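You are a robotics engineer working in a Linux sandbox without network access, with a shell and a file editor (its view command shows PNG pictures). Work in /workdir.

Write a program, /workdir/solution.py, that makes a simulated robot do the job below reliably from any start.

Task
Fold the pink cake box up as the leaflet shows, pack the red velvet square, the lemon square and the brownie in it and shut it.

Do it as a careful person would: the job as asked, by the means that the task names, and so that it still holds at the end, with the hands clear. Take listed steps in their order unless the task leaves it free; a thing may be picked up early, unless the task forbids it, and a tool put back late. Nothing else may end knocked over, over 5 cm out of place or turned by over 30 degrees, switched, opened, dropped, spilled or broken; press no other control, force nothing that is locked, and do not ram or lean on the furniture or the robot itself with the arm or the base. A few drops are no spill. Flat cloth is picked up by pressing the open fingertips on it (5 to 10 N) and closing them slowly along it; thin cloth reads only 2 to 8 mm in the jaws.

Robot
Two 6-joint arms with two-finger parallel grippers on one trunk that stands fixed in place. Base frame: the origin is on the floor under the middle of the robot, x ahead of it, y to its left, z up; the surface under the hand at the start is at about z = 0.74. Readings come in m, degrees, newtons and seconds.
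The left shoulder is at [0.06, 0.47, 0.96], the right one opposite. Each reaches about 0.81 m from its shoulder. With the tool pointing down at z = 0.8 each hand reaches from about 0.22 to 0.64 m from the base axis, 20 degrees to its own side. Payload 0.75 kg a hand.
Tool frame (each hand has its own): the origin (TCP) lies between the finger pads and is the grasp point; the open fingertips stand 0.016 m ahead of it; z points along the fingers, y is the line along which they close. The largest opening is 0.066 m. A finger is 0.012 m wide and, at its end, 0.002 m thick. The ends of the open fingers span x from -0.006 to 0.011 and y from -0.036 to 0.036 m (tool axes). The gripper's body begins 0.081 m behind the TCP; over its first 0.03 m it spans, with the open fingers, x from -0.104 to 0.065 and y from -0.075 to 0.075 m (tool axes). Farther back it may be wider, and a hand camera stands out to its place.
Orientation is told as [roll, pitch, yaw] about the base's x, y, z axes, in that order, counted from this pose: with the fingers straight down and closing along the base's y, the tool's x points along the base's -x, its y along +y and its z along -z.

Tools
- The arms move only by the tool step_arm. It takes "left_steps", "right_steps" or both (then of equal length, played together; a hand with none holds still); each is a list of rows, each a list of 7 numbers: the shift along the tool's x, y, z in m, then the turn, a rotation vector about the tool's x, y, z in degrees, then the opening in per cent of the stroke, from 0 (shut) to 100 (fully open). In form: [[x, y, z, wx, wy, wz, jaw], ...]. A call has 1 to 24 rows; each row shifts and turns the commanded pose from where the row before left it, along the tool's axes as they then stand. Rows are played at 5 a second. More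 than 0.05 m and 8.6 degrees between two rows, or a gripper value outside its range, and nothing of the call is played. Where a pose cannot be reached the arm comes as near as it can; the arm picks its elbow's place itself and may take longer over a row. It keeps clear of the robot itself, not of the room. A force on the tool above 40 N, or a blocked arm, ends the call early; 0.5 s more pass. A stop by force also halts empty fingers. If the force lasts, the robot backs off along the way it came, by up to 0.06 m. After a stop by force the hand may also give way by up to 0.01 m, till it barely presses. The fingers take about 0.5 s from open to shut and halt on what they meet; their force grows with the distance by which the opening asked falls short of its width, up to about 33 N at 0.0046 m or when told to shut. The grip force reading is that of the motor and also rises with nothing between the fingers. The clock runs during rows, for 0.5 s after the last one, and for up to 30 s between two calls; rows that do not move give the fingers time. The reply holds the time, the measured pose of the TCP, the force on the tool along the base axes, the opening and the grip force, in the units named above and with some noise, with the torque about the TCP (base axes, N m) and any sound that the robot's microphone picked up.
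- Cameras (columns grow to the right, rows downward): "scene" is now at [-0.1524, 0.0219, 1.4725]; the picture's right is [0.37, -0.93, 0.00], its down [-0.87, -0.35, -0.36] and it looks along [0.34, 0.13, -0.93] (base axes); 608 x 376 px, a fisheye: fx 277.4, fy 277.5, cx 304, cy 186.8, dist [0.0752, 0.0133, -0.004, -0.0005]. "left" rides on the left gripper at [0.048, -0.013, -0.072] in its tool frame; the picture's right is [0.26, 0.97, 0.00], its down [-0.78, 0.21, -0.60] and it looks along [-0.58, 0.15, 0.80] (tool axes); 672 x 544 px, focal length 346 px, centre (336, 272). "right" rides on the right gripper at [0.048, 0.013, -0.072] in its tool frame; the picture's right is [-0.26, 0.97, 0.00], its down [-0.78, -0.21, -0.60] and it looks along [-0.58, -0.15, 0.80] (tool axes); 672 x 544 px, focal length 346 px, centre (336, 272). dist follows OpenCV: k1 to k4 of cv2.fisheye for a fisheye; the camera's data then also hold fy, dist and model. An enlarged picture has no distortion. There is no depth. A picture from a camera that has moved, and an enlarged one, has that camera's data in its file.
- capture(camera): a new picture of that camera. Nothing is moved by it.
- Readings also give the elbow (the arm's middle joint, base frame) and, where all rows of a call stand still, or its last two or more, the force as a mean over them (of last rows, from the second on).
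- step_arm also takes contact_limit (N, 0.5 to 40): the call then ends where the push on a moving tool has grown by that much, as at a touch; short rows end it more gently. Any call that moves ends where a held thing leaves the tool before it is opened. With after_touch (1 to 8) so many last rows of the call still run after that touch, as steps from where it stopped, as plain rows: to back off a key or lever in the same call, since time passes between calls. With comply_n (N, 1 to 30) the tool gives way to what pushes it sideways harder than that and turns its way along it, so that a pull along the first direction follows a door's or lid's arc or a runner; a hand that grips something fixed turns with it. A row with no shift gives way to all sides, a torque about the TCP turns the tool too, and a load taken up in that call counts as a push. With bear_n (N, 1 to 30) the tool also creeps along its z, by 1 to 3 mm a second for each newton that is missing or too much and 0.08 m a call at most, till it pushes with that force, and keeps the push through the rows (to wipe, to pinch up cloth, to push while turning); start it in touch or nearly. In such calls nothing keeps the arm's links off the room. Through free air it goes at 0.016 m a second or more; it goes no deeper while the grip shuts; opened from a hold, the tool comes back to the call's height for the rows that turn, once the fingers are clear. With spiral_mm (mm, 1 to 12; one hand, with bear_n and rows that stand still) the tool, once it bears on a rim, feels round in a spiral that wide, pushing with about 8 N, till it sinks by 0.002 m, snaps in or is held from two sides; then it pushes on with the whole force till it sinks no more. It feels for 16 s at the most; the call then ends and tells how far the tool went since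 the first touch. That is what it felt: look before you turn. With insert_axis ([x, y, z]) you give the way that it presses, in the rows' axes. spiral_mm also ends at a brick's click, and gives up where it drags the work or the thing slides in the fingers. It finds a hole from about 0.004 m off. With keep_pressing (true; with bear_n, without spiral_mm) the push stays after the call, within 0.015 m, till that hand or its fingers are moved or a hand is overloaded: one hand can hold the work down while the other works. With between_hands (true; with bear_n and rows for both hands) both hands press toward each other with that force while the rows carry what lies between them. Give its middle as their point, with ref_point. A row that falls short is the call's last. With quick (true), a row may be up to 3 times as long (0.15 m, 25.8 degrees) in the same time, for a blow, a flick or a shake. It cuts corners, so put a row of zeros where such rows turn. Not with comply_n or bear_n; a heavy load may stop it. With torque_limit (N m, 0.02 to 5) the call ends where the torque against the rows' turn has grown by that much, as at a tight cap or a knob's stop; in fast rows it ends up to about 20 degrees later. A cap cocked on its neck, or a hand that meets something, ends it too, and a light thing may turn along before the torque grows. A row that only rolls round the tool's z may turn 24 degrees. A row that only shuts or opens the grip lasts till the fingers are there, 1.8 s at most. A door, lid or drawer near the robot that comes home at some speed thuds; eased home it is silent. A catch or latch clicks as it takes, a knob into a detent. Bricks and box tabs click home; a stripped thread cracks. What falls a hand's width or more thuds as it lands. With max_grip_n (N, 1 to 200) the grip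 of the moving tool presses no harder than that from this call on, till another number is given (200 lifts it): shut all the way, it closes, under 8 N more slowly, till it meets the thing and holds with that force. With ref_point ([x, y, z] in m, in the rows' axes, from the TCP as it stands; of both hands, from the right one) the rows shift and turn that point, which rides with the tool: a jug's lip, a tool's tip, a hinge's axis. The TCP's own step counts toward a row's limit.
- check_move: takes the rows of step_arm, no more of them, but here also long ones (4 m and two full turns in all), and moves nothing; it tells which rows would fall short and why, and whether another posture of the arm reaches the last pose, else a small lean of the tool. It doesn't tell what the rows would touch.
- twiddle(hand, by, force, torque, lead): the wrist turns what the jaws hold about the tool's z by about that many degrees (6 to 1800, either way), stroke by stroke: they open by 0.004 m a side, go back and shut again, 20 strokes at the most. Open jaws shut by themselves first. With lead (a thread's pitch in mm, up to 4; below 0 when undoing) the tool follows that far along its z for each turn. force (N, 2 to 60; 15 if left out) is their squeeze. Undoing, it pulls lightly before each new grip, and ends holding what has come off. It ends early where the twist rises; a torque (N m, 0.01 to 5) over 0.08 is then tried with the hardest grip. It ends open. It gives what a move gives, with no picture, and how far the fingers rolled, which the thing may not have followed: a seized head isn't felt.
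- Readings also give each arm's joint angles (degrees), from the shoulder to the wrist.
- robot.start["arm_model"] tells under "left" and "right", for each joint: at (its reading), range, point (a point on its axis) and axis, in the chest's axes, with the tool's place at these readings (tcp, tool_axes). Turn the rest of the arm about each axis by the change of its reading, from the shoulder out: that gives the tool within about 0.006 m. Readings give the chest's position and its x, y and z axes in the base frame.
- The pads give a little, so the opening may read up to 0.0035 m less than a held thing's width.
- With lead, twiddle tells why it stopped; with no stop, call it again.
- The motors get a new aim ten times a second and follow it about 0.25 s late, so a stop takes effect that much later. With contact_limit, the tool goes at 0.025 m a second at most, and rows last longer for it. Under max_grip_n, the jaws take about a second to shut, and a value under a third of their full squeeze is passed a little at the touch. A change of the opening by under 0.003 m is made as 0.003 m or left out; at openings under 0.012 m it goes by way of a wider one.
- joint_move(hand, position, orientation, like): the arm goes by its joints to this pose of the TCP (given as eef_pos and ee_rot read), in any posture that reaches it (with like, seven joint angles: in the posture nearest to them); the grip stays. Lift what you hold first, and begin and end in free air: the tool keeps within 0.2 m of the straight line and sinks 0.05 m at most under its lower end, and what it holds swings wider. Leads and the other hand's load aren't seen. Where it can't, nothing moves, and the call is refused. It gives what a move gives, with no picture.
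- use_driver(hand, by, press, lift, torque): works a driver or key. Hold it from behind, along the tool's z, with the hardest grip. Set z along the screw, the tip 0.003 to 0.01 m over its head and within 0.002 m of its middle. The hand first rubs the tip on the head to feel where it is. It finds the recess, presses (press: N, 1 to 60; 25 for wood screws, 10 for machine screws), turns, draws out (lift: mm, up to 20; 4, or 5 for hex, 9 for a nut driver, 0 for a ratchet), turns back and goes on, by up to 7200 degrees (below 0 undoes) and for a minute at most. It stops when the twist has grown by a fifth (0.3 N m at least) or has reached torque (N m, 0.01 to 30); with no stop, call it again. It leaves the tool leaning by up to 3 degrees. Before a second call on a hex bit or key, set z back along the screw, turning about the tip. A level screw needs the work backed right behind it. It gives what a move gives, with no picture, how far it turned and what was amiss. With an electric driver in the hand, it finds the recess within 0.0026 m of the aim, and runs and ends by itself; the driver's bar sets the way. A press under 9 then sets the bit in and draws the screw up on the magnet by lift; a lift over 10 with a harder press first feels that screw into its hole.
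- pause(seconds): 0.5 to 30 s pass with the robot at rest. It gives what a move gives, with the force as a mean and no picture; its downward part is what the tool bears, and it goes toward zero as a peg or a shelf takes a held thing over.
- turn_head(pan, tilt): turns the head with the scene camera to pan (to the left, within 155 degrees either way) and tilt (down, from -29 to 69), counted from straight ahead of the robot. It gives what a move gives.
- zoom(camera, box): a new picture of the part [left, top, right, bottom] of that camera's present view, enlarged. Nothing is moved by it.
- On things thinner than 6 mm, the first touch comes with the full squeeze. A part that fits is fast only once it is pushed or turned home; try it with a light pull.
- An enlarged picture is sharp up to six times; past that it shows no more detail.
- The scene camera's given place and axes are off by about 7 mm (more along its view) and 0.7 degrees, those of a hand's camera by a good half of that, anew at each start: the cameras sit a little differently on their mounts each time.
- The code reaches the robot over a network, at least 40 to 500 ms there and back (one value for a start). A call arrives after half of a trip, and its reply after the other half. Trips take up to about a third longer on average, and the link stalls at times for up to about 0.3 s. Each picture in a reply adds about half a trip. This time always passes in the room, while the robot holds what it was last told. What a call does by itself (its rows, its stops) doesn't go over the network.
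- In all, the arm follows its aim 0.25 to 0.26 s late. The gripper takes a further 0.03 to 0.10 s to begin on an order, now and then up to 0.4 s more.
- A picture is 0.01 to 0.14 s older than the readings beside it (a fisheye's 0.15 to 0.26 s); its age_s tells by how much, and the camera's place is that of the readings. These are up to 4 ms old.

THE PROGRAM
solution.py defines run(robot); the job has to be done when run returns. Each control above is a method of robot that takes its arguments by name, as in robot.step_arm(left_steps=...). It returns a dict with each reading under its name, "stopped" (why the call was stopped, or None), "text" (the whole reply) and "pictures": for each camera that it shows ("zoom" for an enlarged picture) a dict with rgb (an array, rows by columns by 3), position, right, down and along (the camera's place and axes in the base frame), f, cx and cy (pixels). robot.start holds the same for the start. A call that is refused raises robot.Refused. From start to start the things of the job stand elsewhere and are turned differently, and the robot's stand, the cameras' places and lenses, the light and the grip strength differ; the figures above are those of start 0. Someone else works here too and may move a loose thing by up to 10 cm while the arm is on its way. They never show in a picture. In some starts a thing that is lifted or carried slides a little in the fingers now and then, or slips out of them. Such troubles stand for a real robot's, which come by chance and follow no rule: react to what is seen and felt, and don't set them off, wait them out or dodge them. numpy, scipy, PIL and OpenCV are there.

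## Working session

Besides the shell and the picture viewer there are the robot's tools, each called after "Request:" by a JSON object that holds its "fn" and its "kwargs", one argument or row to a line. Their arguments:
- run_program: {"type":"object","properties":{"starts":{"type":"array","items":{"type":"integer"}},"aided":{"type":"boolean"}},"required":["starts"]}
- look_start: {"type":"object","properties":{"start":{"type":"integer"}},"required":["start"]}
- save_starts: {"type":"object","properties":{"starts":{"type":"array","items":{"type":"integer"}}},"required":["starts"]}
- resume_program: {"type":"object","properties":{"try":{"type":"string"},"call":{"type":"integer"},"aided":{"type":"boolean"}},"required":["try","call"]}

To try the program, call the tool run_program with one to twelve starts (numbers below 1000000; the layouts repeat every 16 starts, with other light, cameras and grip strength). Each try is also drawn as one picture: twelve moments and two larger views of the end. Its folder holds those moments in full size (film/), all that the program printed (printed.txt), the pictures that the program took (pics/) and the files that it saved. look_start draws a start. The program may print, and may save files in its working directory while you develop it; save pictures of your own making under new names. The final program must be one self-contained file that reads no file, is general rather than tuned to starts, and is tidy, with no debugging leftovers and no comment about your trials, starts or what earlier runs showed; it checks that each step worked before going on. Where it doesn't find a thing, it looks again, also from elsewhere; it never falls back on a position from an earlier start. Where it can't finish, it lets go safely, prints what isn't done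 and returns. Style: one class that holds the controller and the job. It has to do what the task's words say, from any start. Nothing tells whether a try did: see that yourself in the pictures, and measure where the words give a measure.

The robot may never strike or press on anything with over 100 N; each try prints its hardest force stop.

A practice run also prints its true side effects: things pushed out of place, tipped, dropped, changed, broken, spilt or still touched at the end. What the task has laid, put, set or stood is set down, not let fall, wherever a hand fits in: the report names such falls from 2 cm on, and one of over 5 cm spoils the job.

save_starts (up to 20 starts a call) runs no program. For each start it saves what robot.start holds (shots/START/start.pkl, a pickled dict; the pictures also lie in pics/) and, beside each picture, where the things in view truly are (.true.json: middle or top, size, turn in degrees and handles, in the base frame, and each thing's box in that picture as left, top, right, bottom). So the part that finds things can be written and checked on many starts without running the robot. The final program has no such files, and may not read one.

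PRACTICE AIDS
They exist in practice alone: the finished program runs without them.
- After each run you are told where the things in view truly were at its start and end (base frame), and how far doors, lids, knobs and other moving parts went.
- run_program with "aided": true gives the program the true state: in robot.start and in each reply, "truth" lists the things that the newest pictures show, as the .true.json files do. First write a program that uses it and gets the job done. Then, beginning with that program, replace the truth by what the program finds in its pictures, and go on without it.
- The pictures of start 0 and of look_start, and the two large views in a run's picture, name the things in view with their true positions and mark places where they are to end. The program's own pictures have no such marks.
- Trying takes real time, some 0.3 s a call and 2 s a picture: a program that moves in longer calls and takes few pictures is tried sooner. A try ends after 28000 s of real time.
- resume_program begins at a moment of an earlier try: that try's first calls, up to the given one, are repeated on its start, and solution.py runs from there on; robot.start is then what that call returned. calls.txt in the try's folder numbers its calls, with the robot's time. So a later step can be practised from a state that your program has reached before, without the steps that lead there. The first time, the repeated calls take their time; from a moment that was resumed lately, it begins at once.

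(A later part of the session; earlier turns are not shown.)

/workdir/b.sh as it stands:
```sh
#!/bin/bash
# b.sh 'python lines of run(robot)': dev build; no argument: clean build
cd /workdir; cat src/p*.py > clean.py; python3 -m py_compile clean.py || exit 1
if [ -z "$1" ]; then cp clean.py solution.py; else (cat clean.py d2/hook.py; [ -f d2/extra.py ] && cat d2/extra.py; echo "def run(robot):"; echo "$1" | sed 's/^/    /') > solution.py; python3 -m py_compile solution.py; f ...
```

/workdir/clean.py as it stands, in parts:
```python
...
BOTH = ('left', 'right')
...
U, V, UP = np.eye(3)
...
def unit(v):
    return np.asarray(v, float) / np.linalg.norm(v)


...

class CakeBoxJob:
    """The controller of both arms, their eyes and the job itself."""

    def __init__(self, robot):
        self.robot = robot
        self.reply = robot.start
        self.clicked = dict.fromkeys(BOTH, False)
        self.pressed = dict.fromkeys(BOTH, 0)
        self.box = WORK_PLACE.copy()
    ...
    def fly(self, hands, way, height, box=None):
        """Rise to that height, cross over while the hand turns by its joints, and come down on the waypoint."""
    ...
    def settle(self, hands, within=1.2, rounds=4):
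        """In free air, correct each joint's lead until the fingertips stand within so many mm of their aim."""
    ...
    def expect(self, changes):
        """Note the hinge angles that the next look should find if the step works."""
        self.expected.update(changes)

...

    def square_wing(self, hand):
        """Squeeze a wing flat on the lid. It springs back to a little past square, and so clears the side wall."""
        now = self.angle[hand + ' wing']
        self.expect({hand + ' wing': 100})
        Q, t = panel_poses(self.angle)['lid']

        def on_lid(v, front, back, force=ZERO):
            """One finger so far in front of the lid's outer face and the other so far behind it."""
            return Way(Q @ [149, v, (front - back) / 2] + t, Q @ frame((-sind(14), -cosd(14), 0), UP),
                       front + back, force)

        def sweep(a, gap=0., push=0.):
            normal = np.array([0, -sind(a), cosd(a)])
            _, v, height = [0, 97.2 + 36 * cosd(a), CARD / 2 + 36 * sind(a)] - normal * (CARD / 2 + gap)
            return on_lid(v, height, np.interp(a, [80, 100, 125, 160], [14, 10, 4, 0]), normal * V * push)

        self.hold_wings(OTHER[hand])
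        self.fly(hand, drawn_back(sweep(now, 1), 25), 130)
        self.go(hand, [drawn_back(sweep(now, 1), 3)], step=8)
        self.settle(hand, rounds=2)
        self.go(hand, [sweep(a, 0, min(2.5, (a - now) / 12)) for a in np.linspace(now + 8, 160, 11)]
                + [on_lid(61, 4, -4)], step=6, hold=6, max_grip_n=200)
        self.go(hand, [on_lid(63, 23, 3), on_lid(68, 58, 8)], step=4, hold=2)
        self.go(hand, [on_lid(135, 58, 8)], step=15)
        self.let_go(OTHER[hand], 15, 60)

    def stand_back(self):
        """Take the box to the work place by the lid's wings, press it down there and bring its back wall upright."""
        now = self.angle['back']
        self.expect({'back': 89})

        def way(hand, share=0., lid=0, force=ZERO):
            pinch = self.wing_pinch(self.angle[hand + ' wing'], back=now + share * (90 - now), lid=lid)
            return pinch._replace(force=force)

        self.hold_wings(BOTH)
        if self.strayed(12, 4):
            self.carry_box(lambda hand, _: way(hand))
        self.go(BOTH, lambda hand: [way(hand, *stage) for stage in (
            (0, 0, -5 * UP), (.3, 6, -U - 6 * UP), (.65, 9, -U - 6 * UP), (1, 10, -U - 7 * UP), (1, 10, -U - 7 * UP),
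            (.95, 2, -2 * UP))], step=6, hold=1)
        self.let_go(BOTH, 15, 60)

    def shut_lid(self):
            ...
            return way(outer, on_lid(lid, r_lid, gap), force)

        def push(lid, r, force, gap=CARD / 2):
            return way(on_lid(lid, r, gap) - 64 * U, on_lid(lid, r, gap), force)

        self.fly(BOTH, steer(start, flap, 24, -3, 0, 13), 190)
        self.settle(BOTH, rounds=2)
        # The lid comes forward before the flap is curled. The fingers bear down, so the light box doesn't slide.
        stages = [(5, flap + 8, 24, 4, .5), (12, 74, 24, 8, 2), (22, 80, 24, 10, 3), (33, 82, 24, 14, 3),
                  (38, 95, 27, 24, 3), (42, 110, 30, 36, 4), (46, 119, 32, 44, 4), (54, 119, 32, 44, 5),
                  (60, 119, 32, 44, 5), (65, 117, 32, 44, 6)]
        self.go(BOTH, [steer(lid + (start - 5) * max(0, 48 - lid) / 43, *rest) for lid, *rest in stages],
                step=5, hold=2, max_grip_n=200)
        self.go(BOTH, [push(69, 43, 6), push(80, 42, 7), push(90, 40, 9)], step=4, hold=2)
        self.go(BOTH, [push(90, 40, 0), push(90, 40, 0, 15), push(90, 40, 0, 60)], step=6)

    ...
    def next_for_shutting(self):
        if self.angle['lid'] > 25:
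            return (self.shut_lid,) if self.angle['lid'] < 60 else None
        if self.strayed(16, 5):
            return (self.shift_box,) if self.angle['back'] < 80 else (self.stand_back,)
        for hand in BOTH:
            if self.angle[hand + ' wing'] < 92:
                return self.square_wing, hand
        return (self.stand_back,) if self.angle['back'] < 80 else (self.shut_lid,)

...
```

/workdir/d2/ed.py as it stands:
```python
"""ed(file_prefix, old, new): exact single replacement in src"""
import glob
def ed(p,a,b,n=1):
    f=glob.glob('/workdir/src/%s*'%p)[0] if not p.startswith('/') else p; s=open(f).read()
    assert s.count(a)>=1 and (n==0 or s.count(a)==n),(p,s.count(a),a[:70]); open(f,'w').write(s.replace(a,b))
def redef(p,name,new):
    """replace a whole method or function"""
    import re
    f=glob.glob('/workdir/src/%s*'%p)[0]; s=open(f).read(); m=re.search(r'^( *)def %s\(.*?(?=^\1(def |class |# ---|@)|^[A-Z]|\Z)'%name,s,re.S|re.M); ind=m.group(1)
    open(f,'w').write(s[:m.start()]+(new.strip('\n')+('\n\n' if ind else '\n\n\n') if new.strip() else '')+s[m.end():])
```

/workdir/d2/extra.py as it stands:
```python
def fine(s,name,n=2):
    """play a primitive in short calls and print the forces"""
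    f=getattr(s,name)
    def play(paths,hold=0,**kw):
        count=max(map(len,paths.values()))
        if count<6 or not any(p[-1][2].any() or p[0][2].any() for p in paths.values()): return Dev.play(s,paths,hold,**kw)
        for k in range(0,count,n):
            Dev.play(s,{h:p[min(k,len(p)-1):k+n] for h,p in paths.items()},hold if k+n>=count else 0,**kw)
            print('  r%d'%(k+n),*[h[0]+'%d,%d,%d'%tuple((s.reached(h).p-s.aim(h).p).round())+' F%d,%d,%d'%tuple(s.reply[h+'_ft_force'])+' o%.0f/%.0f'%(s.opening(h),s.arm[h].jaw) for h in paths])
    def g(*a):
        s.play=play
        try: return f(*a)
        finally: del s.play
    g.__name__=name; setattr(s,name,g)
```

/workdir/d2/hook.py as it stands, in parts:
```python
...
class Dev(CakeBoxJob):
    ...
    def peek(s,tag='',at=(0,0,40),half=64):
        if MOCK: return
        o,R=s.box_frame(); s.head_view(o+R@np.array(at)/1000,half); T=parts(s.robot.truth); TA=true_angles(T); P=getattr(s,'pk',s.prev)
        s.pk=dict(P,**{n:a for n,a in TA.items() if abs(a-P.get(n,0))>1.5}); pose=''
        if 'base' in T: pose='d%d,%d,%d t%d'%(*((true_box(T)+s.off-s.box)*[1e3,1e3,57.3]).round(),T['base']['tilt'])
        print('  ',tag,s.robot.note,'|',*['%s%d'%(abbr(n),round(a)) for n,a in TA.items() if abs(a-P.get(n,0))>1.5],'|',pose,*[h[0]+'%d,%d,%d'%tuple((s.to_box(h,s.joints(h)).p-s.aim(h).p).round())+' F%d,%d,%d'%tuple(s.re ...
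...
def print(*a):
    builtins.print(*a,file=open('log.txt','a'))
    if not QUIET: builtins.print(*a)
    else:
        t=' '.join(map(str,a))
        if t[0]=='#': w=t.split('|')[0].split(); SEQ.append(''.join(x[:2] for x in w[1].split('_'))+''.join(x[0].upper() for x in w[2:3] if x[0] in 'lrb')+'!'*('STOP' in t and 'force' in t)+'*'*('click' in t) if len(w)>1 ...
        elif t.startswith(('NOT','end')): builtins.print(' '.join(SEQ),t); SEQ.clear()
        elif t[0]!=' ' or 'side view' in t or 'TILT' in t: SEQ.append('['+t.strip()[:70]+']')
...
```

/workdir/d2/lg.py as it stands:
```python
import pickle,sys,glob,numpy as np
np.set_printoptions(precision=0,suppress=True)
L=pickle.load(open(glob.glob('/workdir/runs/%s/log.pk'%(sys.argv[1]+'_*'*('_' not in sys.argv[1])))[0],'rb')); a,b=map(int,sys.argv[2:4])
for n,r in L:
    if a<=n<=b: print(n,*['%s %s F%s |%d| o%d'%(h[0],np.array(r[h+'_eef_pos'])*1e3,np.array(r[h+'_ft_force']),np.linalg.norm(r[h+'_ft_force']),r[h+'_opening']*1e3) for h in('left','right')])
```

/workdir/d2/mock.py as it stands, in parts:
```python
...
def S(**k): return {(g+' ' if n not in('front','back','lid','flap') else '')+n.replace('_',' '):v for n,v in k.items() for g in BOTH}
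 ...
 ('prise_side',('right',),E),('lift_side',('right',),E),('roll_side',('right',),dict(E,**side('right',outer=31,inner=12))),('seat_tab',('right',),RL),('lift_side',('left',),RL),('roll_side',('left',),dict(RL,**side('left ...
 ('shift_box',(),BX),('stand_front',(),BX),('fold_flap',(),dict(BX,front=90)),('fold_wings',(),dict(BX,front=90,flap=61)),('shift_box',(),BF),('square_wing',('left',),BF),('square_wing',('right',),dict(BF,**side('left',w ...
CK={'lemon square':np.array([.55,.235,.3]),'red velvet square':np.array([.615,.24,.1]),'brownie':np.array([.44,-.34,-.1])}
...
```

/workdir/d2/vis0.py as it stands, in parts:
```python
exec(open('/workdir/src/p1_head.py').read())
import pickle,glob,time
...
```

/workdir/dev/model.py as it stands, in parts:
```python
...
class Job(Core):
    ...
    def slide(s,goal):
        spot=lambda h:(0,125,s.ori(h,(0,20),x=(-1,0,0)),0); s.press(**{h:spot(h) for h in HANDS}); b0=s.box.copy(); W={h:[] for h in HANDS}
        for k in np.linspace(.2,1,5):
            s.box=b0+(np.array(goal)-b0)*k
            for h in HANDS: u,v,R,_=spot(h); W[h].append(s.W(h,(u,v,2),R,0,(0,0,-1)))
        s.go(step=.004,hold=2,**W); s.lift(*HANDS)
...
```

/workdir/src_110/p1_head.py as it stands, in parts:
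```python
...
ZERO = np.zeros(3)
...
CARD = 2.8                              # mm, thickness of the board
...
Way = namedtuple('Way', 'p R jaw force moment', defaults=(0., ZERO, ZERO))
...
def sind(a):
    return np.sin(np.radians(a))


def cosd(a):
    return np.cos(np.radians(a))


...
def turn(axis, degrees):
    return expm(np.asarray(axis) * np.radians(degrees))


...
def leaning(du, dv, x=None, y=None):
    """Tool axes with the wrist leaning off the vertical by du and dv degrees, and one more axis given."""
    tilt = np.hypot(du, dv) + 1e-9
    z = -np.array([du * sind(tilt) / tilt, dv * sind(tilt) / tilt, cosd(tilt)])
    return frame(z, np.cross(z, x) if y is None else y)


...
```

Request:
{"fn": "resume_program", "kwargs": {
  "try": "118_start17",
  "call": 643,
  "aided": true
}}

```text
start 17: the program ran to its end; ended at 1348 s after 32 calls; force stops 0; side effects: none; picture: runs/119_start17/film.png
truly, at the start (base frame, m): pink cake box middle [0.399, 0.019, 0.741], turned -85.0 degrees; red velvet square middle [0.498, 0.305, 0.755], turned 150.0 degrees; pink cake box inside top [0.403, 0.02, 0.743], turned -85.0 degrees; lemon square middle [0.528, 0.227, 0.754], turned -46.0 degrees; brownie middle [0.497, -0.285, 0.752], turned 37.0 degrees; pink cake box right wall top middle [0.413, -0.15, 0.741], turned to -0.0 degrees (shut 90.0, open 0.0); pink cake box right outer wall middle [0.411, -0.118, 0.741], turned to -0.0 degrees (shut 90.0, open 0.0); pink cake box right inner wall middle [0.416, -0.181, 0.741], turned to 0.0 degrees (shut 90.0, open 0.0); pink cake box right front ear middle [0.338, -0.11, 0.741], turned to -0.0 degrees (shut 90.0, open 0.0); pink cake box right back ear middle [0.48, -0.098, 0.741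], turned to 0.0 degrees (shut 90.0, open 0.0); push pop lid middle [0.52, 0.473, 0.754], turned -90.0 degrees; push pop lid middle [0.43, 0.473, 0.754], turned -90.0 degrees; pink cake box right lid wing middle [0.552, -0.086, 0.741], turned to 0.0 degrees (shut 90.0, open 0.0); pink cake box front wall middle [0.327, 0.013, 0.741], turned to -0.0 degrees (shut 90.0, open 0.0); pink cake box left inner wall middle [0.382, 0.22, 0.741], turned to -0.0 degrees (shut 90.0, open 0.0); pink cake box back wall middle [0.472, 0.026, 0.741], turned to -0.0 degrees (shut 90.0, open 0.0)
truly, at the end (base frame, m): pink cake box middle [0.369, 0.0, 0.741], turned -92.0 degrees; butter cube middle [0.315, -0.433, 0.757], turned -85.0 degrees; butter plate middle [0.315, -0.46, 0.744], turned -90.0 degrees; butter cube middle [0.315, -0.487, 0.757], turned -94.0 degrees; creaming paddle middle [0.445, -0.46, 0.786], turned 0.0 degrees; push pop lid middle [0.43, 0.473, 0.754], turned -90.0 degrees; swirl-topped sponge middle [0.437, 0.572, 0.766], turned -90.0 degrees; pink cake box right wall top middle [0.365, -0.105, 0.8], turned to 82.2 degrees (shut 90.0, open 0.0); pink cake box left wall top middle [0.372, 0.105, 0.8], turned to 83.4 degrees (shut 90.0, open 0.0); pink cake box right outer wall middle [0.365, -0.109, 0.771], turned to 89.6 degrees (shut 90.0, open 0.0); pink cake box left outer wall middle [0.372, 0.108, 0.771], turned to 89.6 degrees (shut 90.0, open 0.0); pink cake box left front ear middle [0.347, 0.106, 0.769], turned to 89.3 degrees (shut 90.0, open 0.0); pink cake box right front ear middle [0.34, -0.104, 0.769], turned to 89.3 degrees (shut 90.0, open 0.0); pink cake box right inner wall middle [0.365, -0.101, 0.772], turned to 97.0 degrees (shut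 90.0, open 0.0); pink cake box left inner wall middle [0.372, 0.101, 0.772], turned to 95.8 degrees (shut 90.0, open 0.0); pink cake box right lid wing middle [0.368, -0.096, 0.777], turned to 92.7 degrees (shut 90.0, open 0.0)
truly, parts that move: pink cake box right wall top turns from 90 (shut) to 0 (open) degrees: -0 at the start, -1.6 to 102.9 on the way, 82.2 at the end; pink cake box right outer wall turns from 90 (shut) to 0 (open) degrees: -0 at the start, -0.1 to 90.6 on the way, 89.6 at the end; pink cake box right inner wall turns from 90 (shut) to 0 (open) degrees: 0 at the start, 0 to 118.4 on the way, 97 at the end; pink cake box right front ear turns from 90 (shut) to 0 (open) degrees: -0 at the start, -0.7 to 131.8 on the way, 89.3 at the end; pink cake box right back ear turns from 90 (shut) to 0 (open) degrees: 0 at the start, -23.2 to 133 on the way, 89.3 at the end; pink cake box right lid wing turns from 90 (shut) to 0 (open) degrees: 0 at the start, -16 to 172 on the way, 92.7 at the end; pink cake box front wall turns from 90 (shut) to 0 (open) degrees: -0 at the start, -0 to 122.3 on the way, 90.6 at the end; pink cake box left inner wall turns from 90 (shut) to 0 (open) degrees: -0 at the start, -0 to 118.8 on the way, 95.8 at the end
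{'back': 96, 'lid': 0, 'flap': 52, 'front': 89}
   L1363.0  | fl58 lid10 Li96 B89 | d-3,0,0 t0 l0,1,-4 F18,-13,-2 o27 r0,1,-3 F19,11,-1 o27
   L1363.1  | fl78 lid16 | d-3,0,0 t0 l0,1,-5 F14,-10,0 o30 r0,2,-4 F15,11,-1 o30
   L1363.2  | fl90 lid24 B91 | d-3,0,0 t0 l0,2,-5 F13,-9,0 o30 r0,2,-4 F12,10,0 o30
   L1363.3  | fl96 lid33 | d-2,0,0 t0 l0,1,-5 F9,-8,-1 o30 r0,3,-5 F10,8,-1 o30
   L1363.4  | fl103 lid36 | d-2,0,0 t0 l0,1,-3 F9,-7,1 o37 r0,2,-1 F8,6,-1 o36
   L1363.5  | fl112 lid46 | d0,-1,0 t0 l-2,0,-7 F0,0,12 o40 r-3,2,-4 F1,0,7 o40
   L1363.6  | lid53 fl126 | d-1,-1,0 t0 l-1,1,-9 F0,0,8 o42 r-2,2,-6 F0,0,4 o41
   L1363.7  | lid61 | d-2,-1,0 t0 l-1,1,-8 F10,-8,-3 o42 r-2,2,-6 F10,8,-1 o41
   L1363.8  | lid67 | d-3,0,0 t0 l-2,2,-8 F9,-9,-3 o42 r-3,1,-6 F9,8,-2 o41
   L1363.9  | lid72 | d-3,0,0 t0 l-3,2,-8 F10,-10,-3 o43 r-4,1,-6 F9,7,-1 o44
   L1365.0  | F89 lid92 | d-16,0,-1 t0 l5,3,-4 F4,2,21 o64 r1,5,-2 F-1,-5,20 o64
   L1366.0  | | d-16,0,-1 t0 l0,-2,-3 F0,0,-7 o64 r-1,-1,-2 F0,0,-8 o64
#672 shut_lid | lid85? fl89? | -4,-2,-2 
     side view: lid 90 flap 89 (91.5)
NOT DONE: dev limit 
end #675 sim 1348s real 63s cpu 3s
```

```bash
cd /workdir; cat >> d2/extra.py <<'E'
def cut(s,name,call,k,**view):
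    """stop a primitive after k waypoints of its call-th go(), and peek"""
    f=getattr(s,name); n=[0]
    def go(hands,ways,*a,**kw):
        n[0]+=1
        if n[0]==call:
            kw['hold']=0; Dev.go(s,hands,ways[:k],*a,**kw); s.peek('cut%d'%k,**view)
            for w in ways[k:]: Dev.go(s,hands,[w],*a,**kw); s.peek('on',**view)
        else: Dev.go(s,hands,ways,*a,**kw)
    def g(*a):
        s.go=go
        try: return f(*a)
        finally: del s.go
    g.__name__=name; setattr(s,name,g)
E
python3 d2/lg.py 118_start17 644 650; python3 d2/lg.py 118_start20 630 636
./b.sh "s=begin(robot,['118_start17/643']); s.limit=1; cut(s,'shut_lid',1,7,at=(10,0,80),half=56); play(s,'shut')"
```

```text
644 l [428.  67. 912.] F[ 3. -1.  5.] |5| o32 r [423. -68. 905.] F[3. 2. 5.] |6| o32
645 l [427.  68. 907.] F[-16.  10.   0.] |19| o32 r [423. -69. 903.] F[-17. -10.  -2.] |19| o32
646 l [430.  69. 906.] F[-19.  11.  -1.] |22| o32 r [424. -68. 906.] F[-18. -12.  -0.] |21| o32
647 l [370.  72. 830.] F[ 8. -9. -4.] |13| o40 r [363. -68. 831.] F[10. 10. -3.] |14| o43
648 l [362.  72. 818.] F[ 9. -6. -4.] |11| o44 r [354. -66. 820.] F[ 7.  9. -4.] |11| o43
649 l [358.  74. 818.] F[-2.  7. 23.] |24| o63 r [351. -70. 819.] F[ 4. -1. 22.] |22| o64
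650 l [352.  71. 874.] F[-0. -2. -8.] |8| o64 r [347. -65. 877.] F[-1.  0. -8.] |8| o64
630 l [418.  70. 924.] F[ 3. -1.  5.] |6| o32 r [423. -77. 918.] F[5. 2. 5.] |7| o32
631 l [418.  69. 921.] F[-13.   8.   1.] |15| o32 r [422. -76. 915.] F[-12.  -8.   1.] |14| o32
632 l [419.  68. 918.] F[-16.  11.   0.] |19| o32 r [421. -75. 916.] F[ 8.  4. -2.] |8| o32
633 l [362.  74. 841.] F[ 10. -10.  -2.] |14| o41 r [362. -78. 834.] F[11.  9. -2.] |14| o41
634 l [352.  76. 830.] F[ 9. -7. -4.] |12| o42 r [355. -81. 820.] F[ 9. 10. -1.] |13| o43
635 l [345.  76. 821.] F[-2.  4. 16.] |16| o64 r [345. -82. 816.] F[-0. -5. 18.] |18| o63
636 l [339.  68. 887.] F[-1.  0. -8.] |8| o64 r [339. -76. 874.] F[-2. -1. -9.] |8| o63
```

Request:
{"fn": "resume_program", "kwargs": {
  "try": "118_start17",
  "call": 643,
  "aided": true
}}

```text
start 17: the program ran to its end; ended at 1340 s after 18 calls; force stops 0; side effects: none; picture: runs/120_start17/film.png
truly, at the start (base frame, m): pink cake box middle [0.399, 0.019, 0.741], turned -85.0 degrees; red velvet square middle [0.498, 0.305, 0.755], turned 150.0 degrees; pink cake box inside top [0.403, 0.02, 0.743], turned -85.0 degrees; lemon square middle [0.528, 0.227, 0.754], turned -46.0 degrees; brownie middle [0.497, -0.285, 0.752], turned 37.0 degrees; pink cake box right wall top middle [0.413, -0.15, 0.741], turned to -0.0 degrees (shut 90.0, open 0.0); pink cake box right outer wall middle [0.411, -0.118, 0.741], turned to -0.0 degrees (shut 90.0, open 0.0); pink cake box right inner wall middle [0.416, -0.181, 0.741], turned to 0.0 degrees (shut 90.0, open 0.0); pink cake box right front ear middle [0.338, -0.11, 0.741], turned to -0.0 degrees (shut 90.0, open 0.0); pink cake box right back ear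 middle [0.48, -0.098, 0.741], turned to 0.0 degrees (shut 90.0, open 0.0); push pop lid middle [0.52, 0.473, 0.754], turned -90.0 degrees; push pop lid middle [0.43, 0.473, 0.754], turned -90.0 degrees; pink cake box right lid wing middle [0.552, -0.086, 0.741], turned to 0.0 degrees (shut 90.0, open 0.0); pink cake box front wall middle [0.327, 0.013, 0.741], turned to -0.0 degrees (shut 90.0, open 0.0); pink cake box left inner wall middle [0.382, 0.22, 0.741], turned to -0.0 degrees (shut 90.0, open 0.0); pink cake box back wall middle [0.472, 0.026, 0.741], turned to -0.0 degrees (shut 90.0, open 0.0)
truly, at the end (base frame, m): pink cake box middle [0.369, 0.001, 0.741], turned -92.0 degrees; butter cube middle [0.315, -0.433, 0.757], turned -85.0 degrees; butter plate middle [0.315, -0.46, 0.744], turned -90.0 degrees; butter cube middle [0.315, -0.487, 0.757], turned -94.0 degrees; creaming paddle middle [0.445, -0.46, 0.786], turned 0.0 degrees; push pop lid middle [0.43, 0.473, 0.754], turned -90.0 degrees; swirl-topped sponge middle [0.437, 0.572, 0.766], turned -90.0 degrees; pink cake box left wall top middle [0.372, 0.107, 0.8], turned to 83.4 degrees (shut 90.0, open 0.0); pink cake box right wall top middle [0.366, -0.104, 0.8], turned to 82.2 degrees (shut 90.0, open 0.0); pink cake box left outer wall middle [0.372, 0.11, 0.771], turned to 89.6 degrees (shut 90.0, open 0.0); pink cake box left front ear middle [0.346, 0.107, 0.769], turned to 89.3 degrees (shut 90.0, open 0.0); pink cake box right outer wall middle [0.365, -0.107, 0.771], turned to 89.6 degrees (shut 90.0, open 0.0); pink cake box right front ear middle [0.34, -0.103, 0.769], turned to 89.3 degrees (shut 90.0, open 0.0); pink cake box left inner wall middle [0.372, 0.103, 0.772],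 turned to 95.8 degrees (shut 90.0, open 0.0); pink cake box right inner wall middle [0.366, -0.1, 0.772], turned to 97.0 degrees (shut 90.0, open 0.0); pink cake box left lid wing middle [0.373, 0.097, 0.777], turned to 93.5 degrees (shut 90.0, open 0.0)
truly, parts that move: pink cake box right wall top turns from 90 (shut) to 0 (open) degrees: -0 at the start, -0 to 82.2 on the way, 82.2 at the end; pink cake box right outer wall turns from 90 (shut) to 0 (open) degrees: -0 at the start, -0 to 89.6 on the way, 89.6 at the end; pink cake box right inner wall turns from 90 (shut) to 0 (open) degrees: 0 at the start, 0 to 97 on the way, 97 at the end; pink cake box right front ear turns from 90 (shut) to 0 (open) degrees: -0 at the start, -0 to 89.3 on the way, 89.3 at the end; pink cake box right back ear turns from 90 (shut) to 0 (open) degrees: 0 at the start, 0 to 0 on the way, 0 at the end; pink cake box right lid wing turns from 90 (shut) to 0 (open) degrees: 0 at the start, 0 to 92.7 on the way, 92.7 at the end; pink cake box front wall turns from 90 (shut) to 0 (open) degrees: -0 at the start, -0 to -0 on the way, -0 at the end; pink cake box left inner wall turns from 90 (shut) to 0 (open) degrees: -0 at the start, -0 to 95.8 on the way, 95.8 at the end
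   cut7  | lid53 fl122 Li96 | d1,-1,-1 t0 l-1,0,-6 F0,0,13 o40 r-3,2,-6 F2,1,6 o41
   on  | lid63 | d1,-1,-1 t0 l-1,1,-8 F10,-10,-4 o44 r-3,2,-6 F10,9,-3 o42
   on  | lid69 | d1,-1,-1 t0 l0,1,-8 F9,-7,-4 o44 r-3,2,-7 F7,7,-1 o42
   on  | lid73 | d2,0,-1 t0 l-1,2,-7 F9,-7,-2 o44 r-4,1,-3 F5,2,1 o43
#658 shut_lid | lid85? fl95? | -5,0,-2 
     side view: lid 89 flap 88 (91.5)
NOT DONE: dev limit 
end #661 sim 1339s real 44s cpu 2s
```

```bash
cd /workdir; ./b.sh "s=begin(robot,['118_start17/643']); s.limit=1; play(s,'shut')"
```

```text
(no output)
```

Request:
{"fn": "resume_program", "kwargs": {
  "try": "118_start17",
  "call": 643,
  "aided": true
}}

```text
start 17: the program ran to its end; ended at 1338 s after 12 calls; force stops 0; side effects: none; picture: runs/121_start17/film.png
truly, at the start (base frame, m): pink cake box middle [0.399, 0.019, 0.741], turned -85.0 degrees; red velvet square middle [0.498, 0.305, 0.755], turned 150.0 degrees; pink cake box inside top [0.403, 0.02, 0.743], turned -85.0 degrees; lemon square middle [0.528, 0.227, 0.754], turned -46.0 degrees; brownie middle [0.497, -0.285, 0.752], turned 37.0 degrees; pink cake box right wall top middle [0.413, -0.15, 0.741], turned to -0.0 degrees (shut 90.0, open 0.0); pink cake box right outer wall middle [0.411, -0.118, 0.741], turned to -0.0 degrees (shut 90.0, open 0.0); pink cake box right inner wall middle [0.416, -0.181, 0.741], turned to 0.0 degrees (shut 90.0, open 0.0); pink cake box right front ear middle [0.338, -0.11, 0.741], turned to -0.0 degrees (shut 90.0, open 0.0); pink cake box right back ear middle [0.48, -0.098, 0.741], turned to 0.0 degrees (shut 90.0, open 0.0); push pop lid middle [0.52, 0.473, 0.754], turned -90.0 degrees; push pop lid middle [0.43,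 0.473, 0.754], turned -90.0 degrees; pink cake box right lid wing middle [0.552, -0.086, 0.741], turned to 0.0 degrees (shut 90.0, open 0.0); pink cake box front wall middle [0.327, 0.013, 0.741], turned to -0.0 degrees (shut 90.0, open 0.0); pink cake box left inner wall middle [0.382, 0.22, 0.741], turned to -0.0 degrees (shut 90.0, open 0.0); pink cake box back wall middle [0.472, 0.026, 0.741], turned to -0.0 degrees (shut 90.0, open 0.0)
truly, at the end (base frame, m): pink cake box middle [0.369, 0.002, 0.741], turned -91.0 degrees; butter cube middle [0.315, -0.433, 0.757], turned -85.0 degrees; butter plate middle [0.315, -0.46, 0.744], turned -90.0 degrees; butter cube middle [0.315, -0.487, 0.757], turned -94.0 degrees; creaming paddle middle [0.445, -0.46, 0.786], turned 0.0 degrees; push pop lid middle [0.43, 0.473, 0.754], turned -90.0 degrees; swirl-topped sponge middle [0.437, 0.572, 0.766], turned -90.0 degrees; pink cake box left wall top middle [0.371, 0.107, 0.8], turned to 83.4 degrees (shut 90.0, open 0.0); pink cake box right wall top middle [0.367, -0.103, 0.8], turned to 82.2 degrees (shut 90.0, open 0.0); pink cake box left outer wall middle [0.371, 0.11, 0.771], turned to 89.6 degrees (shut 90.0, open 0.0); pink cake box left front ear middle [0.346, 0.107, 0.769], turned to 89.3 degrees (shut 90.0, open 0.0); pink cake box right outer wall middle [0.367, -0.107, 0.771], turned to 89.6 degrees (shut 90.0, open 0.0); pink cake box left inner wall middle [0.371, 0.103, 0.772], turned to 95.8 degrees (shut 90.0, open 0.0); pink cake box right front ear middle [0.342, -0.103, 0.769], turned to 89.3 degrees (shut 90.0, open 0.0); pink cake box left lid wing middle [0.373, 0.098, 0.777], turned to 93.5 degrees (shut 90.0, open 0.0); pink cake box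 right inner wall middle [0.367, -0.1, 0.772], turned to 97.0 degrees (shut 90.0, open 0.0)
truly, parts that move: pink cake box right wall top turns from 90 (shut) to 0 (open) degrees: -0 at the start, -0 to 82.2 on the way, 82.2 at the end; pink cake box right outer wall turns from 90 (shut) to 0 (open) degrees: -0 at the start, -0 to 89.6 on the way, 89.6 at the end; pink cake box right inner wall turns from 90 (shut) to 0 (open) degrees: 0 at the start, 0 to 97 on the way, 97 at the end; pink cake box right front ear turns from 90 (shut) to 0 (open) degrees: -0 at the start, -0 to 89.3 on the way, 89.3 at the end; pink cake box right back ear turns from 90 (shut) to 0 (open) degrees: 0 at the start, 0 to 0 on the way, 0 at the end; pink cake box right lid wing turns from 90 (shut) to 0 (open) degrees: 0 at the start, 0 to 92.7 on the way, 92.7 at the end; pink cake box front wall turns from 90 (shut) to 0 (open) degrees: -0 at the start, -0 to -0 on the way, -0 at the end; pink cake box left inner wall turns from 90 (shut) to 0 (open) degrees: -0 at the start, -0 to 95.8 on the way, 95.8 at the end
#652 shut_lid | lid86? fl90? | -4,0,-1 
     side view: lid 90 flap 88 (91.5)
NOT DONE: dev limit 
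end #655 sim 1338s real 38s cpu 2s
```

```bash
cd /workdir; python3 d2/lg.py 121_start17 644 650;  python3 d2/lg.py 120_start17 644 656; grep -n "^64[4-9]\|^65[01]" runs/118_start17/calls.txt | cut -c1-200
```

```text
644 l [427.  68. 910.] F[-1.  1.  4.] |4| o32 r [423. -69. 905.] F[3. 0. 4.] |5| o32
645 l [427.  67. 907.] F[-19.  11.  -0.] |22| o32 r [423. -69. 904.] F[-13.  -8.   1.] |15| o32
646 l [430.  69. 905.] F[-19.  12.   0.] |22| o32 r [424. -68. 906.] F[-10.  -8.   1.] |12| o32
647 l [372.  72. 833.] F[10. -9. -2.] |13| o40 r [366. -67. 834.] F[11.  9. -2.] |14| o42
648 l [363.  71. 822.] F[ 9. -6. -3.] |11| o43 r [356. -65. 824.] F[ 6.  6. -3.] |9| o43
649 l [356.  75. 815.] F[ 3.  3. 24.] |24| o63 r [348. -70. 817.] F[-3. -6. 18.] |19| o63
650 l [351.  70. 874.] F[-1.  0. -9.] |9| o63 r [347. -66. 875.] F[-0. -0. -8.] |7| o63
644 l [427.  68. 910.] F[-1.  1.  4.] |4| o32 r [423. -69. 905.] F[3. 0. 4.] |5| o32
645 l [427.  67. 907.] F[-19.  11.  -0.] |22| o32 r [423. -69. 904.] F[-13.  -8.   1.] |15| o32
646 l [430.  69. 905.] F[-19.  12.   0.] |22| o32 r [424. -68. 906.] F[-10.  -8.   1.] |12| o32
647 l [378.  71. 840.] F[ 0.  1. 13.] |13| o40 r [371. -68. 840.] F[3. 2. 6.] |7| o41
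649 l [372.  72. 831.] F[ 10. -10.  -4.] |14| o43 r [365. -67. 834.] F[10. 10. -3.] |14| o42
651 l [368.  72. 826.] F[ 9. -7. -4.] |12| o43 r [361. -66. 828.] F[ 7.  8. -1.] |10| o42
653 l [364.  72. 822.] F[ 9. -7. -3.] |11| o44 r [356. -64. 827.] F[5. 2. 2.] |5| o43
655 l [356.  74. 815.] F[ 6. -0. 23.] |23| o63 r [347. -70. 817.] F[ 3. -2. 20.] |20| o63
656 l [352.  70. 873.] F[ 0. -1. -9.] |8| o63 r [348. -66. 875.] F[-0. -0. -8.] |8| o64
644:644 1308.4 s step_arm
645:645 1309.4 s step_arm
646:646 1310.5 s step_arm
647:647 1316.0 s step_arm
648:648 1317.7 s step_arm
649:649 1320.5 s step_arm
650:650 1323.9 s step_arm
651:651 1327.9 s step_arm
```

```bash
cd /workdir
python3 - <<'E'
exec(open('d2/ed.py').read())
ed('p4','''        stages = [(5, flap + 8, 24, 4, .5), (12, 74, 24, 8, 2), (22, 80, 24, 10, 3), (33, 82, 24, 14, 3),
                  (38, 95, 27, 24, 3), (42, 110, 30, 36, 4), (46, 119, 32, 44, 4), (54, 119, 32, 44, 5),
                  (60, 119, 32, 44, 5), (65, 117, 32, 44, 6)]
''','''        stages = [(5, flap + 8, 24, 4, .5), (12, 74, 24, 8, 2), (19, 82, 24, 12, 3), (25, 94, 27, 22, 3),
                  (31, 108, 30, 32, 3), (38, 119, 32, 42, 4), (46, 119, 32, 44, 4), (54, 119, 32, 44, 4),
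                  (60, 119, 32, 44, 5), (65, 117, 32, 44, 6)]
''')
E
./b.sh "s=begin(robot,['118_start17/643']); s.limit=1; s.watch('shut_lid',10,at=(10,0,80),half=56); play(s,'shut')"
```

```text
(no output)
```

Request:
{"fn": "resume_program", "kwargs": {
  "try": "118_start17",
  "call": 643,
  "aided": true
}}

```text
start 17: the program ran to its end; ended at 1348 s after 32 calls; force stops 0; side effects: none; picture: runs/122_start17/film.png
truly, at the start (base frame, m): pink cake box middle [0.399, 0.019, 0.741], turned -85.0 degrees; red velvet square middle [0.498, 0.305, 0.755], turned 150.0 degrees; pink cake box inside top [0.403, 0.02, 0.743], turned -85.0 degrees; lemon square middle [0.528, 0.227, 0.754], turned -46.0 degrees; brownie middle [0.497, -0.285, 0.752], turned 37.0 degrees; pink cake box right wall top middle [0.413, -0.15, 0.741], turned to -0.0 degrees (shut 90.0, open 0.0); pink cake box right outer wall middle [0.411, -0.118, 0.741], turned to -0.0 degrees (shut 90.0, open 0.0); pink cake box right inner wall middle [0.416, -0.181, 0.741], turned to 0.0 degrees (shut 90.0, open 0.0); pink cake box right front ear middle [0.338, -0.11, 0.741], turned to -0.0 degrees (shut 90.0, open 0.0); pink cake box right back ear middle [0.48, -0.098, 0.741], turned to 0.0 degrees (shut 90.0, open 0.0); push pop lid middle [0.52, 0.473, 0.754], turned -90.0 degrees; push pop lid middle [0.43, 0.473, 0.754], turned -90.0 degrees; pink cake box right lid wing middle [0.552, -0.086, 0.741], turned to 0.0 degrees (shut 90.0, open 0.0); pink cake box front wall middle [0.327, 0.013, 0.741], turned to -0.0 degrees (shut 90.0, open 0.0); pink cake box left inner wall middle [0.382, 0.22, 0.741], turned to -0.0 degrees (shut 90.0, open 0.0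); pink cake box back wall middle [0.472, 0.026, 0.741], turned to -0.0 degrees (shut 90.0, open 0.0)
truly, at the end (base frame, m): pink cake box middle [0.369, 0.001, 0.741], turned -92.0 degrees; butter cube middle [0.315, -0.433, 0.757], turned -85.0 degrees; butter plate middle [0.315, -0.46, 0.744], turned -90.0 degrees; butter cube middle [0.315, -0.487, 0.757], turned -94.0 degrees; creaming paddle middle [0.445, -0.46, 0.786], turned 0.0 degrees; push pop lid middle [0.43, 0.473, 0.754], turned -90.0 degrees; swirl-topped sponge middle [0.437, 0.572, 0.766], turned -90.0 degrees; pink cake box left wall top middle [0.373, 0.106, 0.8], turned to 83.4 degrees (shut 90.0, open 0.0); pink cake box right wall top middle [0.366, -0.104, 0.8], turned to 82.2 degrees (shut 90.0, open 0.0); pink cake box left outer wall middle [0.373, 0.109, 0.771], turned to 89.6 degrees (shut 90.0, open 0.0); pink cake box left front ear middle [0.347, 0.107, 0.769], turned to 89.3 degrees (shut 90.0, open 0.0); pink cake box right outer wall middle [0.366, -0.108, 0.771], turned to 89.6 degrees (shut 90.0, open 0.0); pink cake box right front ear middle [0.34, -0.103, 0.769], turned to 89.3 degrees (shut 90.0, open 0.0); pink cake box left inner wall middle [0.373, 0.102, 0.772], turned to 95.8 degrees (shut 90.0, open 0.0); pink cake box right inner wall middle [0.366, -0.101, 0.772], turned to 97.0 degrees (shut 90.0, open 0.0); pink cake box left lid wing middle [0.374, 0.096, 0.777], turned to 93.5 degrees (shut 90.0, open 0.0)
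truly, parts that move: pink cake box right wall top turns from 90 (shut) to 0 (open) degrees: -0 at the start, -0 to 82.2 on the way, 82.2 at the end; pink cake box right outer wall turns from 90 (shut) to 0 (open) degrees: -0 at the start, -0 to 89.6 on the way, 89.6 at the end; pink cake box right inner wall turns from 90 (shut) to 0 (open) degrees: 0 at the start, 0 to 97 on the way, 97 at the end; pink cake box right front ear turns from 90 (shut) to 0 (open) degrees: -0 at the start, -0 to 89.3 on the way, 89.3 at the end; pink cake box right back ear turns from 90 (shut) to 0 (open) degrees: 0 at the start, 0 to 0 on the way, 0 at the end; pink cake box right lid wing turns from 90 (shut) to 0 (open) degrees: 0 at the start, 0 to 92.7 on the way, 92.7 at the end; pink cake box front wall turns from 90 (shut) to 0 (open) degrees: -0 at the start, -0 to -0 on the way, -0 at the end; pink cake box left inner wall turns from 90 (shut) to 0 (open) degrees: -0 at the start, -0 to 95.8 on the way, 95.8 at the end
   L1363.0  | fl58 lid10 Li96 B90 | d-2,0,0 t0 l1,1,-5 F20,-11,-2 o27 r0,1,-3 F12,8,-2 o27
   L1363.1  | fl77 lid16 | d-2,0,0 t0 l1,2,-5 F14,-11,0 o30 r0,2,-4 F13,11,0 o30
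   L1363.2  | fl91 lid22 | d-2,0,0 t0 l0,2,-5 F12,-10,0 o30 r0,2,-4 F12,10,0 o30
   L1363.3  | fl104 lid28 | d-3,0,0 t0 l1,3,-5 F11,-8,0 o37 r0,4,-3 F12,9,0 o34
   L1363.4  | fl120 | d-3,0,0 t0 l0,1,-6 F9,-8,-1 o37 r0,2,-4 F10,8,-2 o38
   L1363.5  | fl128 lid38 | d-3,0,0 t0 l0,1,-7 F2,0,12 o41 r-1,3,-5 F3,1,7 o41
   L1363.6  | lid46 | d-4,0,0 t0 l1,1,-5 F10,-9,0 o41 r0,3,-5 F11,9,-1 o41
   L1363.7  | lid54 | d-4,0,0 t0 l1,1,-5 F8,-5,0 o41 r0,2,-4 F8,5,-2 o41
   L1363.8  | lid61 | d-4,0,-1 t0 l0,1,-5 F9,-6,0 o41 r-1,2,-4 F9,6,-1 o41
   L1363.9  | lid69 | d-5,0,-1 t0 l-2,2,-7 F9,-8,-2 o44 r-3,2,-5 F8,6,-1 o42
   L1365.0  | lid92 F89 | d-15,1,-1 t0 l6,3,-4 F6,0,24 o65 r1,4,-2 F4,0,19 o64
   L1366.0  | | d-15,1,-1 t0 l0,-2,-2 F0,0,-7 o64 r-1,-2,-2 F0,0,-8 o64
#672 shut_lid | lid86? fl89? | -4,-1,-2 
     side view: lid 90 flap 88 (91.2)
NOT DONE: dev limit 
end #675 sim 1347s real 58s cpu 2s
```

```bash
cd /workdir; python3 - <<'E'
exec(open('d2/ed.py').read())
ed('p1','''class CakeBoxJob:''','''def slanted(a):
    """The direction that leans that many degrees from upright toward the box's front."""
    return np.array([-sind(a), 0, cosd(a)])


def on_lid(lid, r, gap=CARD / 2):
    """The point of the standing box's lid that lies r mm from its front crease, and so far off its middle plane."""
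    return np.array([44, 0, 59.4]) + (84.2 - r) * slanted(lid) + gap * slanted(lid - 90)


def on_flap(lid, flap, r, gap=CARD / 2):
    return on_lid(lid, 0, 0) + r * slanted(lid + flap) + gap * slanted(lid + flap - 90)


def astride(front, rear, v, force=ZERO):
    """The waypoint, leaning outward, that has its two fingertips at these points moved sideways by v."""
    du, _, dz = rear - front
    R = turn(V, -np.degrees(np.arctan2(dz, du))) @ leaning(0, 29, y=U)
    return Way((front + rear) / 2 + v * V - 4.9 * R[:, 0], R, np.hypot(du, dz), force)


class CakeBoxJob:''') if 'class CakeBoxJob:' in open('src/p1_head.py').read() else print('class in p2')
E
grep -n "class CakeBoxJob" src/*; grep -n "on_lid" src/p4_fold.py | head -30; sed -n 20,44p d2/mock.py | cut -c1-260
```

```text
class in p2
src/p2_arm.py:12:class CakeBoxJob:
368:        def on_lid(v, front, back, force=ZERO):
376:            return on_lid(v, height, np.interp(a, [80, 100, 125, 160], [14, 10, 4, 0]), normal * V * push)
383:                + [on_lid(61, 4, -4)], step=6, hold=6, max_grip_n=200)
384:        self.go(hand, [on_lid(63, 23, 3), on_lid(68, 58, 8)], step=4, hold=2)
385:        self.go(hand, [on_lid(135, 58, 8)], step=15)
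413:        def on_lid(lid, r, gap):
423:            outer = on_lid(lid, 0, 0) + r_flap * along(lid + flap) + gap * along(lid + flap - 90)
424:            return way(outer, on_lid(lid, r_lid, gap), force)
427:            return way(on_lid(lid, r, gap) - 64 * U, on_lid(lid, r, gap), force)
seen={}; LOW=[]
class M(CakeBoxJob):
    def play(s,paths,hold=0,**kw):
        fr=[f for f in traceback.extract_stack() if f.filename.endswith('clean.py')]; where=fr[0].name+':%d'%fr[0].lineno+(' '+fr[-1].name if fr[-1].name!='go' else ''); o,Rb=s.box_frame(); last={h:s.arm[h].q for h in BOTH}
        for k in range(max(map(len,paths.values()))):
            st={h:paths[h][min(k,len(paths[h])-1)][:2] if h in paths else (s.arm[h].q,s.arm[h].jaw) for h in BOTH}; C={h:cloud(s,h,*st[h]) for h in BOTH}; n=len(BODY)
            D={'hands':(cKDTree(C['left']).query(C['right'],distance_upper_bound=.03)[0].min(),.015)}
            for h in paths:
                X=C[h]; q=st[h][0]; D['table']=min(D.get('table',(1,)),(X[:n,2].min()-.74,.012)); D[h+' platform']=(np.maximum(X[:,0]-.185,X[:,2]-.843).min(),.006)
                D[h+' j4']=(abs(np.degrees(q[4]))/1e3,.012); L=s.arm[h].limits; g=np.degrees(np.minimum(q-L[:,0],L[:,1]-q)); D[h+' limit%d'%g.argmin()]=(g.min()/1e3,.006)
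                D[h+' jump']=(-np.degrees(np.abs(q-last[h]).max())/1e3,-.02); last[h]=q; LOW.append(X[X[:,2]<.785])
                for nm,(Q,t) in panel_poses(s.angle).items():
                    if Q[2,2]<.97:
                        Y=((X[:None if 'fly' in where else n]-o)@Rb*1000-t)@Q; near=Y[(np.abs(Y[:,2]-1.4)<6)&(panel_at(Y)==list(PANELS).index(nm))]
                        if len(near): D[h+' '+nm]=(np.abs(near[:,2]-1.4).min()/1e3,.006)
            for k2,(d,lim) in D.items():
                if d<lim: seen[where,k2]=min(seen.get((where,k2),1),d)
        super().play(paths,hold,**kw)
def S(**k): return {(g+' ' if n not in('front','back','lid','flap') else '')+n.replace('_',' '):v for n,v in k.items() for g in BOTH}
def side(h,**k): return {h+' '+n.replace('_',' '):v for n,v in k.items()}
W=S(front=66,back=76); E=dict(W,**S(front_ear=75,back_ear=50)); UPS=dict(outer=90,top=88,inner=92,front_ear=90,back_ear=90); RL=dict(E,**side('right',**UPS)); BX=dict(S(front=65,back=70,**UPS)); BF=dict(BX,front=90,flap=61,**S(wing=54))
CASES=[('slide_blank',(),{}),('prise_front',(),{}),('prise_front',(),S(front=18)),('prise_front',(),S(front=40)),('prise_wing',(),S(front=75)),('roll_back',(),S(front=75,wing=14)),('slide_blank',(),W),('fold_ears',('left',),W),('fold_ears',('right',),W),
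 ('prise_side',('right',),E),('lift_side',('right',),E),('roll_side',('right',),dict(E,**side('right',outer=31,inner=12))),('seat_tab',('right',),RL),('lift_side',('left',),RL),('roll_side',('left',),dict(RL,**side('left',outer=31,inner=12))),
 ('shift_box',(),BX),('stand_front',(),BX),('fold_flap',(),dict(BX,front=90)),('fold_wings',(),dict(BX,front=90,flap=61)),('shift_box',(),BF),('square_wing',('left',),BF),('square_wing',('right',),dict(BF,**side('left',wing=94))),('square_wing',('right',),dict
CK={'lemon square':np.array([.55,.235,.3]),'red velvet square':np.array([.615,.24,.1]),'brownie':np.array([.44,-.34,-.1])}
```

```bash
cd /workdir; python3 - <<'E'
exec(open('d2/ed.py').read())
ed('p2','''class CakeBoxJob:''','''def slanted(a):
    """The direction that leans that many degrees from upright toward the box's front."""
    return np.array([-sind(a), 0, cosd(a)])


def on_lid(lid, r, gap=CARD / 2):
    """The point of the standing box's lid that lies r mm from its front crease, and so far off its middle plane."""
    return np.array([44, 0, 59.4]) + (84.2 - r) * slanted(lid) + gap * slanted(lid - 90)


def on_flap(lid, flap, r, gap=CARD / 2):
    return on_lid(lid, 0, 0) + r * slanted(lid + flap) + gap * slanted(lid + flap - 90)


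def astride(front, rear, v, force=ZERO):
    """The waypoint, leaning outward, that has its fingertips at these two points, moved sideways by v."""
    du, _, dz = rear - front
    R = turn(V, -np.degrees(np.arctan2(dz, du))) @ leaning(0, 29, y=U)
    return Way((front + rear) / 2 + v * V - 4.9 * R[:, 0], R, np.hypot(du, dz), force)


class CakeBoxJob:''')
s=open('src/p4_fold.py').read()
a=s.index('    def square_wing'); b=s.index('    def stand_back')
s=s[:a]+s[a:b].replace('on_lid(','about_lid(').replace('''                + [about_lid(61''','''                + [about_lid(61''')+s[b:]
open('src/p4_fold.py','w').write(s)
redef('p4','shut_lid','''
    def lower_lid(self, hands, v, press):
        """With the curled flap and the lid between the fingers, steer the flap down behind the front wall."""
        def push(lid, r, force, gap=CARD / 2):
            return astride(on_lid(lid, r, gap) - 64 * U, on_lid(lid, r, gap), v, -force * press * UP)

        self.go(hands, [astride(on_flap(lid, 117, 32), on_lid(lid, 44), v, -force * press * UP)
                        for lid, force in ((46, 4), (54, 4), (60, 5), (65, 6))], step=5, hold=2)
        self.go(hands, [push(69, 43, 6), push(80, 42, 7), push(90, 40, 9)], step=4, hold=2)
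        self.go(hands, [push(90, 40, 0), push(90, 40, 0, 15), push(90, 40, 0, 60)], step=6)

    def shut_lid(self):
        """Straddle the lid's front crease and curl the flap in, against the resistance of the lid's own crease."""
        flap, start = self.angle['flap'], self.angle['back'] + self.angle['lid'] - 90
        self.expect({'lid': 85, 'flap': 95})

        def way(lid, flap, r_flap, r_lid, force, gap=CARD / 2):
            lid += (start - 5) * (48 - lid) / 43
            return astride(on_flap(lid, flap, r_flap, gap), on_lid(lid, r_lid, gap), 68, -force * UP)

        self.fly(BOTH, way(5, flap, 24, -3, 0, 13), 190)
        self.settle(BOTH, rounds=2)
        # The fingers bear down, so that the light box doesn't slide.
        self.go(BOTH, [way(5, flap + 8, 24, 4, .5), way(12, 74, 24, 8, 2), way(19, 82, 24, 12, 3),
                       way(25, 94, 27, 22, 3), way(31, 108, 30, 32, 3), way(38, 117, 32, 42, 4)],
                step=5, hold=2, max_grip_n=200)
        self.lower_lid(BOTH, 68, 1)

    def tuck_flap(self):
        """A lid that stands half shut no longer resists: back the box, and curl the flap by pushing on its edge."""
        lid, flap = self.angle['lid'], self.angle['flap']
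        self.expect({'lid': 85, 'flap': 95})

        def behind(u, z):
            return Way(np.array([u, 0., z]), leaning(5, 29, y=U))

        def way(lid, flap, force=0, gap=0):
            front = on_flap(lid, flap, 51.6, 0) - np.array([gap, 0, np.interp(flap, [60, 110], [12, 7])])
            rear = min((on_lid(lid, r, CARD / 2 + gap / 2) for r in range(-9, 70)),
                       key=lambda p: abs(np.linalg.norm(p - front) - 63))
            return astride(front, rear, 5, force * unit(on_lid(0, 84.2, 0) - front))

        self.fly('left', behind(68, 50), 120)
        self.settle('left')
        self.go('left', [behind(53, 48)], step=3)
        self.fly('right', way(lid, flap, 0, 9), 165)
        self.settle('right')
        self.go('right', [way(lid + (43 - lid) * k, flap + (112 - flap) * k, 5 * min(1, 5 * k))
                          for k in np.linspace(0, 1, 9)], step=4, hold=2, max_grip_n=200)
        self.lower_lid('right', 5, 1.5)
        self.go('left', [behind(68, 55)])
''')
ed('p6',"return (self.shut_lid,) if self.angle['lid'] < 60 else None","return (self.tuck_flap,) if self.angle['lid'] < 60 else None")
s=open('d2/mock.py').read()
import re
i=s.index("('tuck_wings'"); print(s[i:i+400])
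E
./b.sh; awk 'length>120{print FILENAME": "FNR}' clean.py
```

```text
('tuck_wings',(),dict(BF,back=89,lid=5,**S(wing=75))),('shut_lid',(),dict(BF,back=89,lid=6,**S(wing=100))),('press_lid',(),dict(BF,back=90,lid=85,flap=90,**S(wing=95)))]
CK={'lemon square':np.array([.55,.235,.3]),'red velvet square':np.array([.615,.24,.1]),'brownie':np.array([.44,-.34,-.1])}
CASES+=[('pack_cake',(n,),BF) for n in CK]+[('gather_cake',('brownie',),BF),('gather_cake',('lemon square',
```

```bash
cd /workdir; python3 - <<'E'
s=open('d2/mock.py').read()
s=s.replace("('tuck_wings',(),dict(BF,back=89,lid=5,**S(wing=75)))","('tuck_flap',(),dict(BF,back=90,lid=52,flap=46,**S(wing=94))),('tuck_flap',(),dict(BF,back=90,lid=30,flap=60,**S(wing=94)))")
open('d2/mock.py','w').write(s)
E
python3 d2/mock.py tuck_flap shut_lid; python3 d2/mock.py 25 0 3 tuck_flap; grep -n "def lower_lid\|def tuck_flap" clean.py
```

```text
   tuck_flap:1400 hands 12, R j4 11, R jump -29
   tuck_flap:1402 R jump -28, hands 1
   tuck_flap:1403 hands 13
   rest:671 fly hands 13
   tuck_flap:1395 fly L lid 2, L flap 1
   tuck_flap:1397 L lid 0, L flap 0
   tuck_flap:1398 fly hands 14
   tuck_flap:1400 hands 1, R flap 1, R j4 11, R jump -30
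   tuck_flap:1402 R jump -28, hands 1, R flap 0
   tuck_flap:1403 hands 13, L flap 2
   rest:671 fly hands 13
   shut_lid:1379 L j4 9, R j4 9, L flap 4, R flap 4
rows 403
   tuck_flap:1400 R j4 8, hands 12, R jump -37
   tuck_flap:1402 R j4 9, R jump -40, hands 1
   tuck_flap:1403 hands 13
   rest:671 fly hands 13
   tuck_flap:1395 fly L lid 2, L flap 1
   tuck_flap:1397 L lid 0, L flap 0
   tuck_flap:1398 fly hands 14
   tuck_flap:1400 hands 1, R flap 1, R j4 9, R jump -42
   tuck_flap:1402 R j4 9, R jump -40, hands 1, R flap 0
   tuck_flap:1403 hands 13, L flap 2
   rest:671 fly hands 13
rows 300
1354:    def lower_lid(self, hands, v, press):
1381:    def tuck_flap(self):
```

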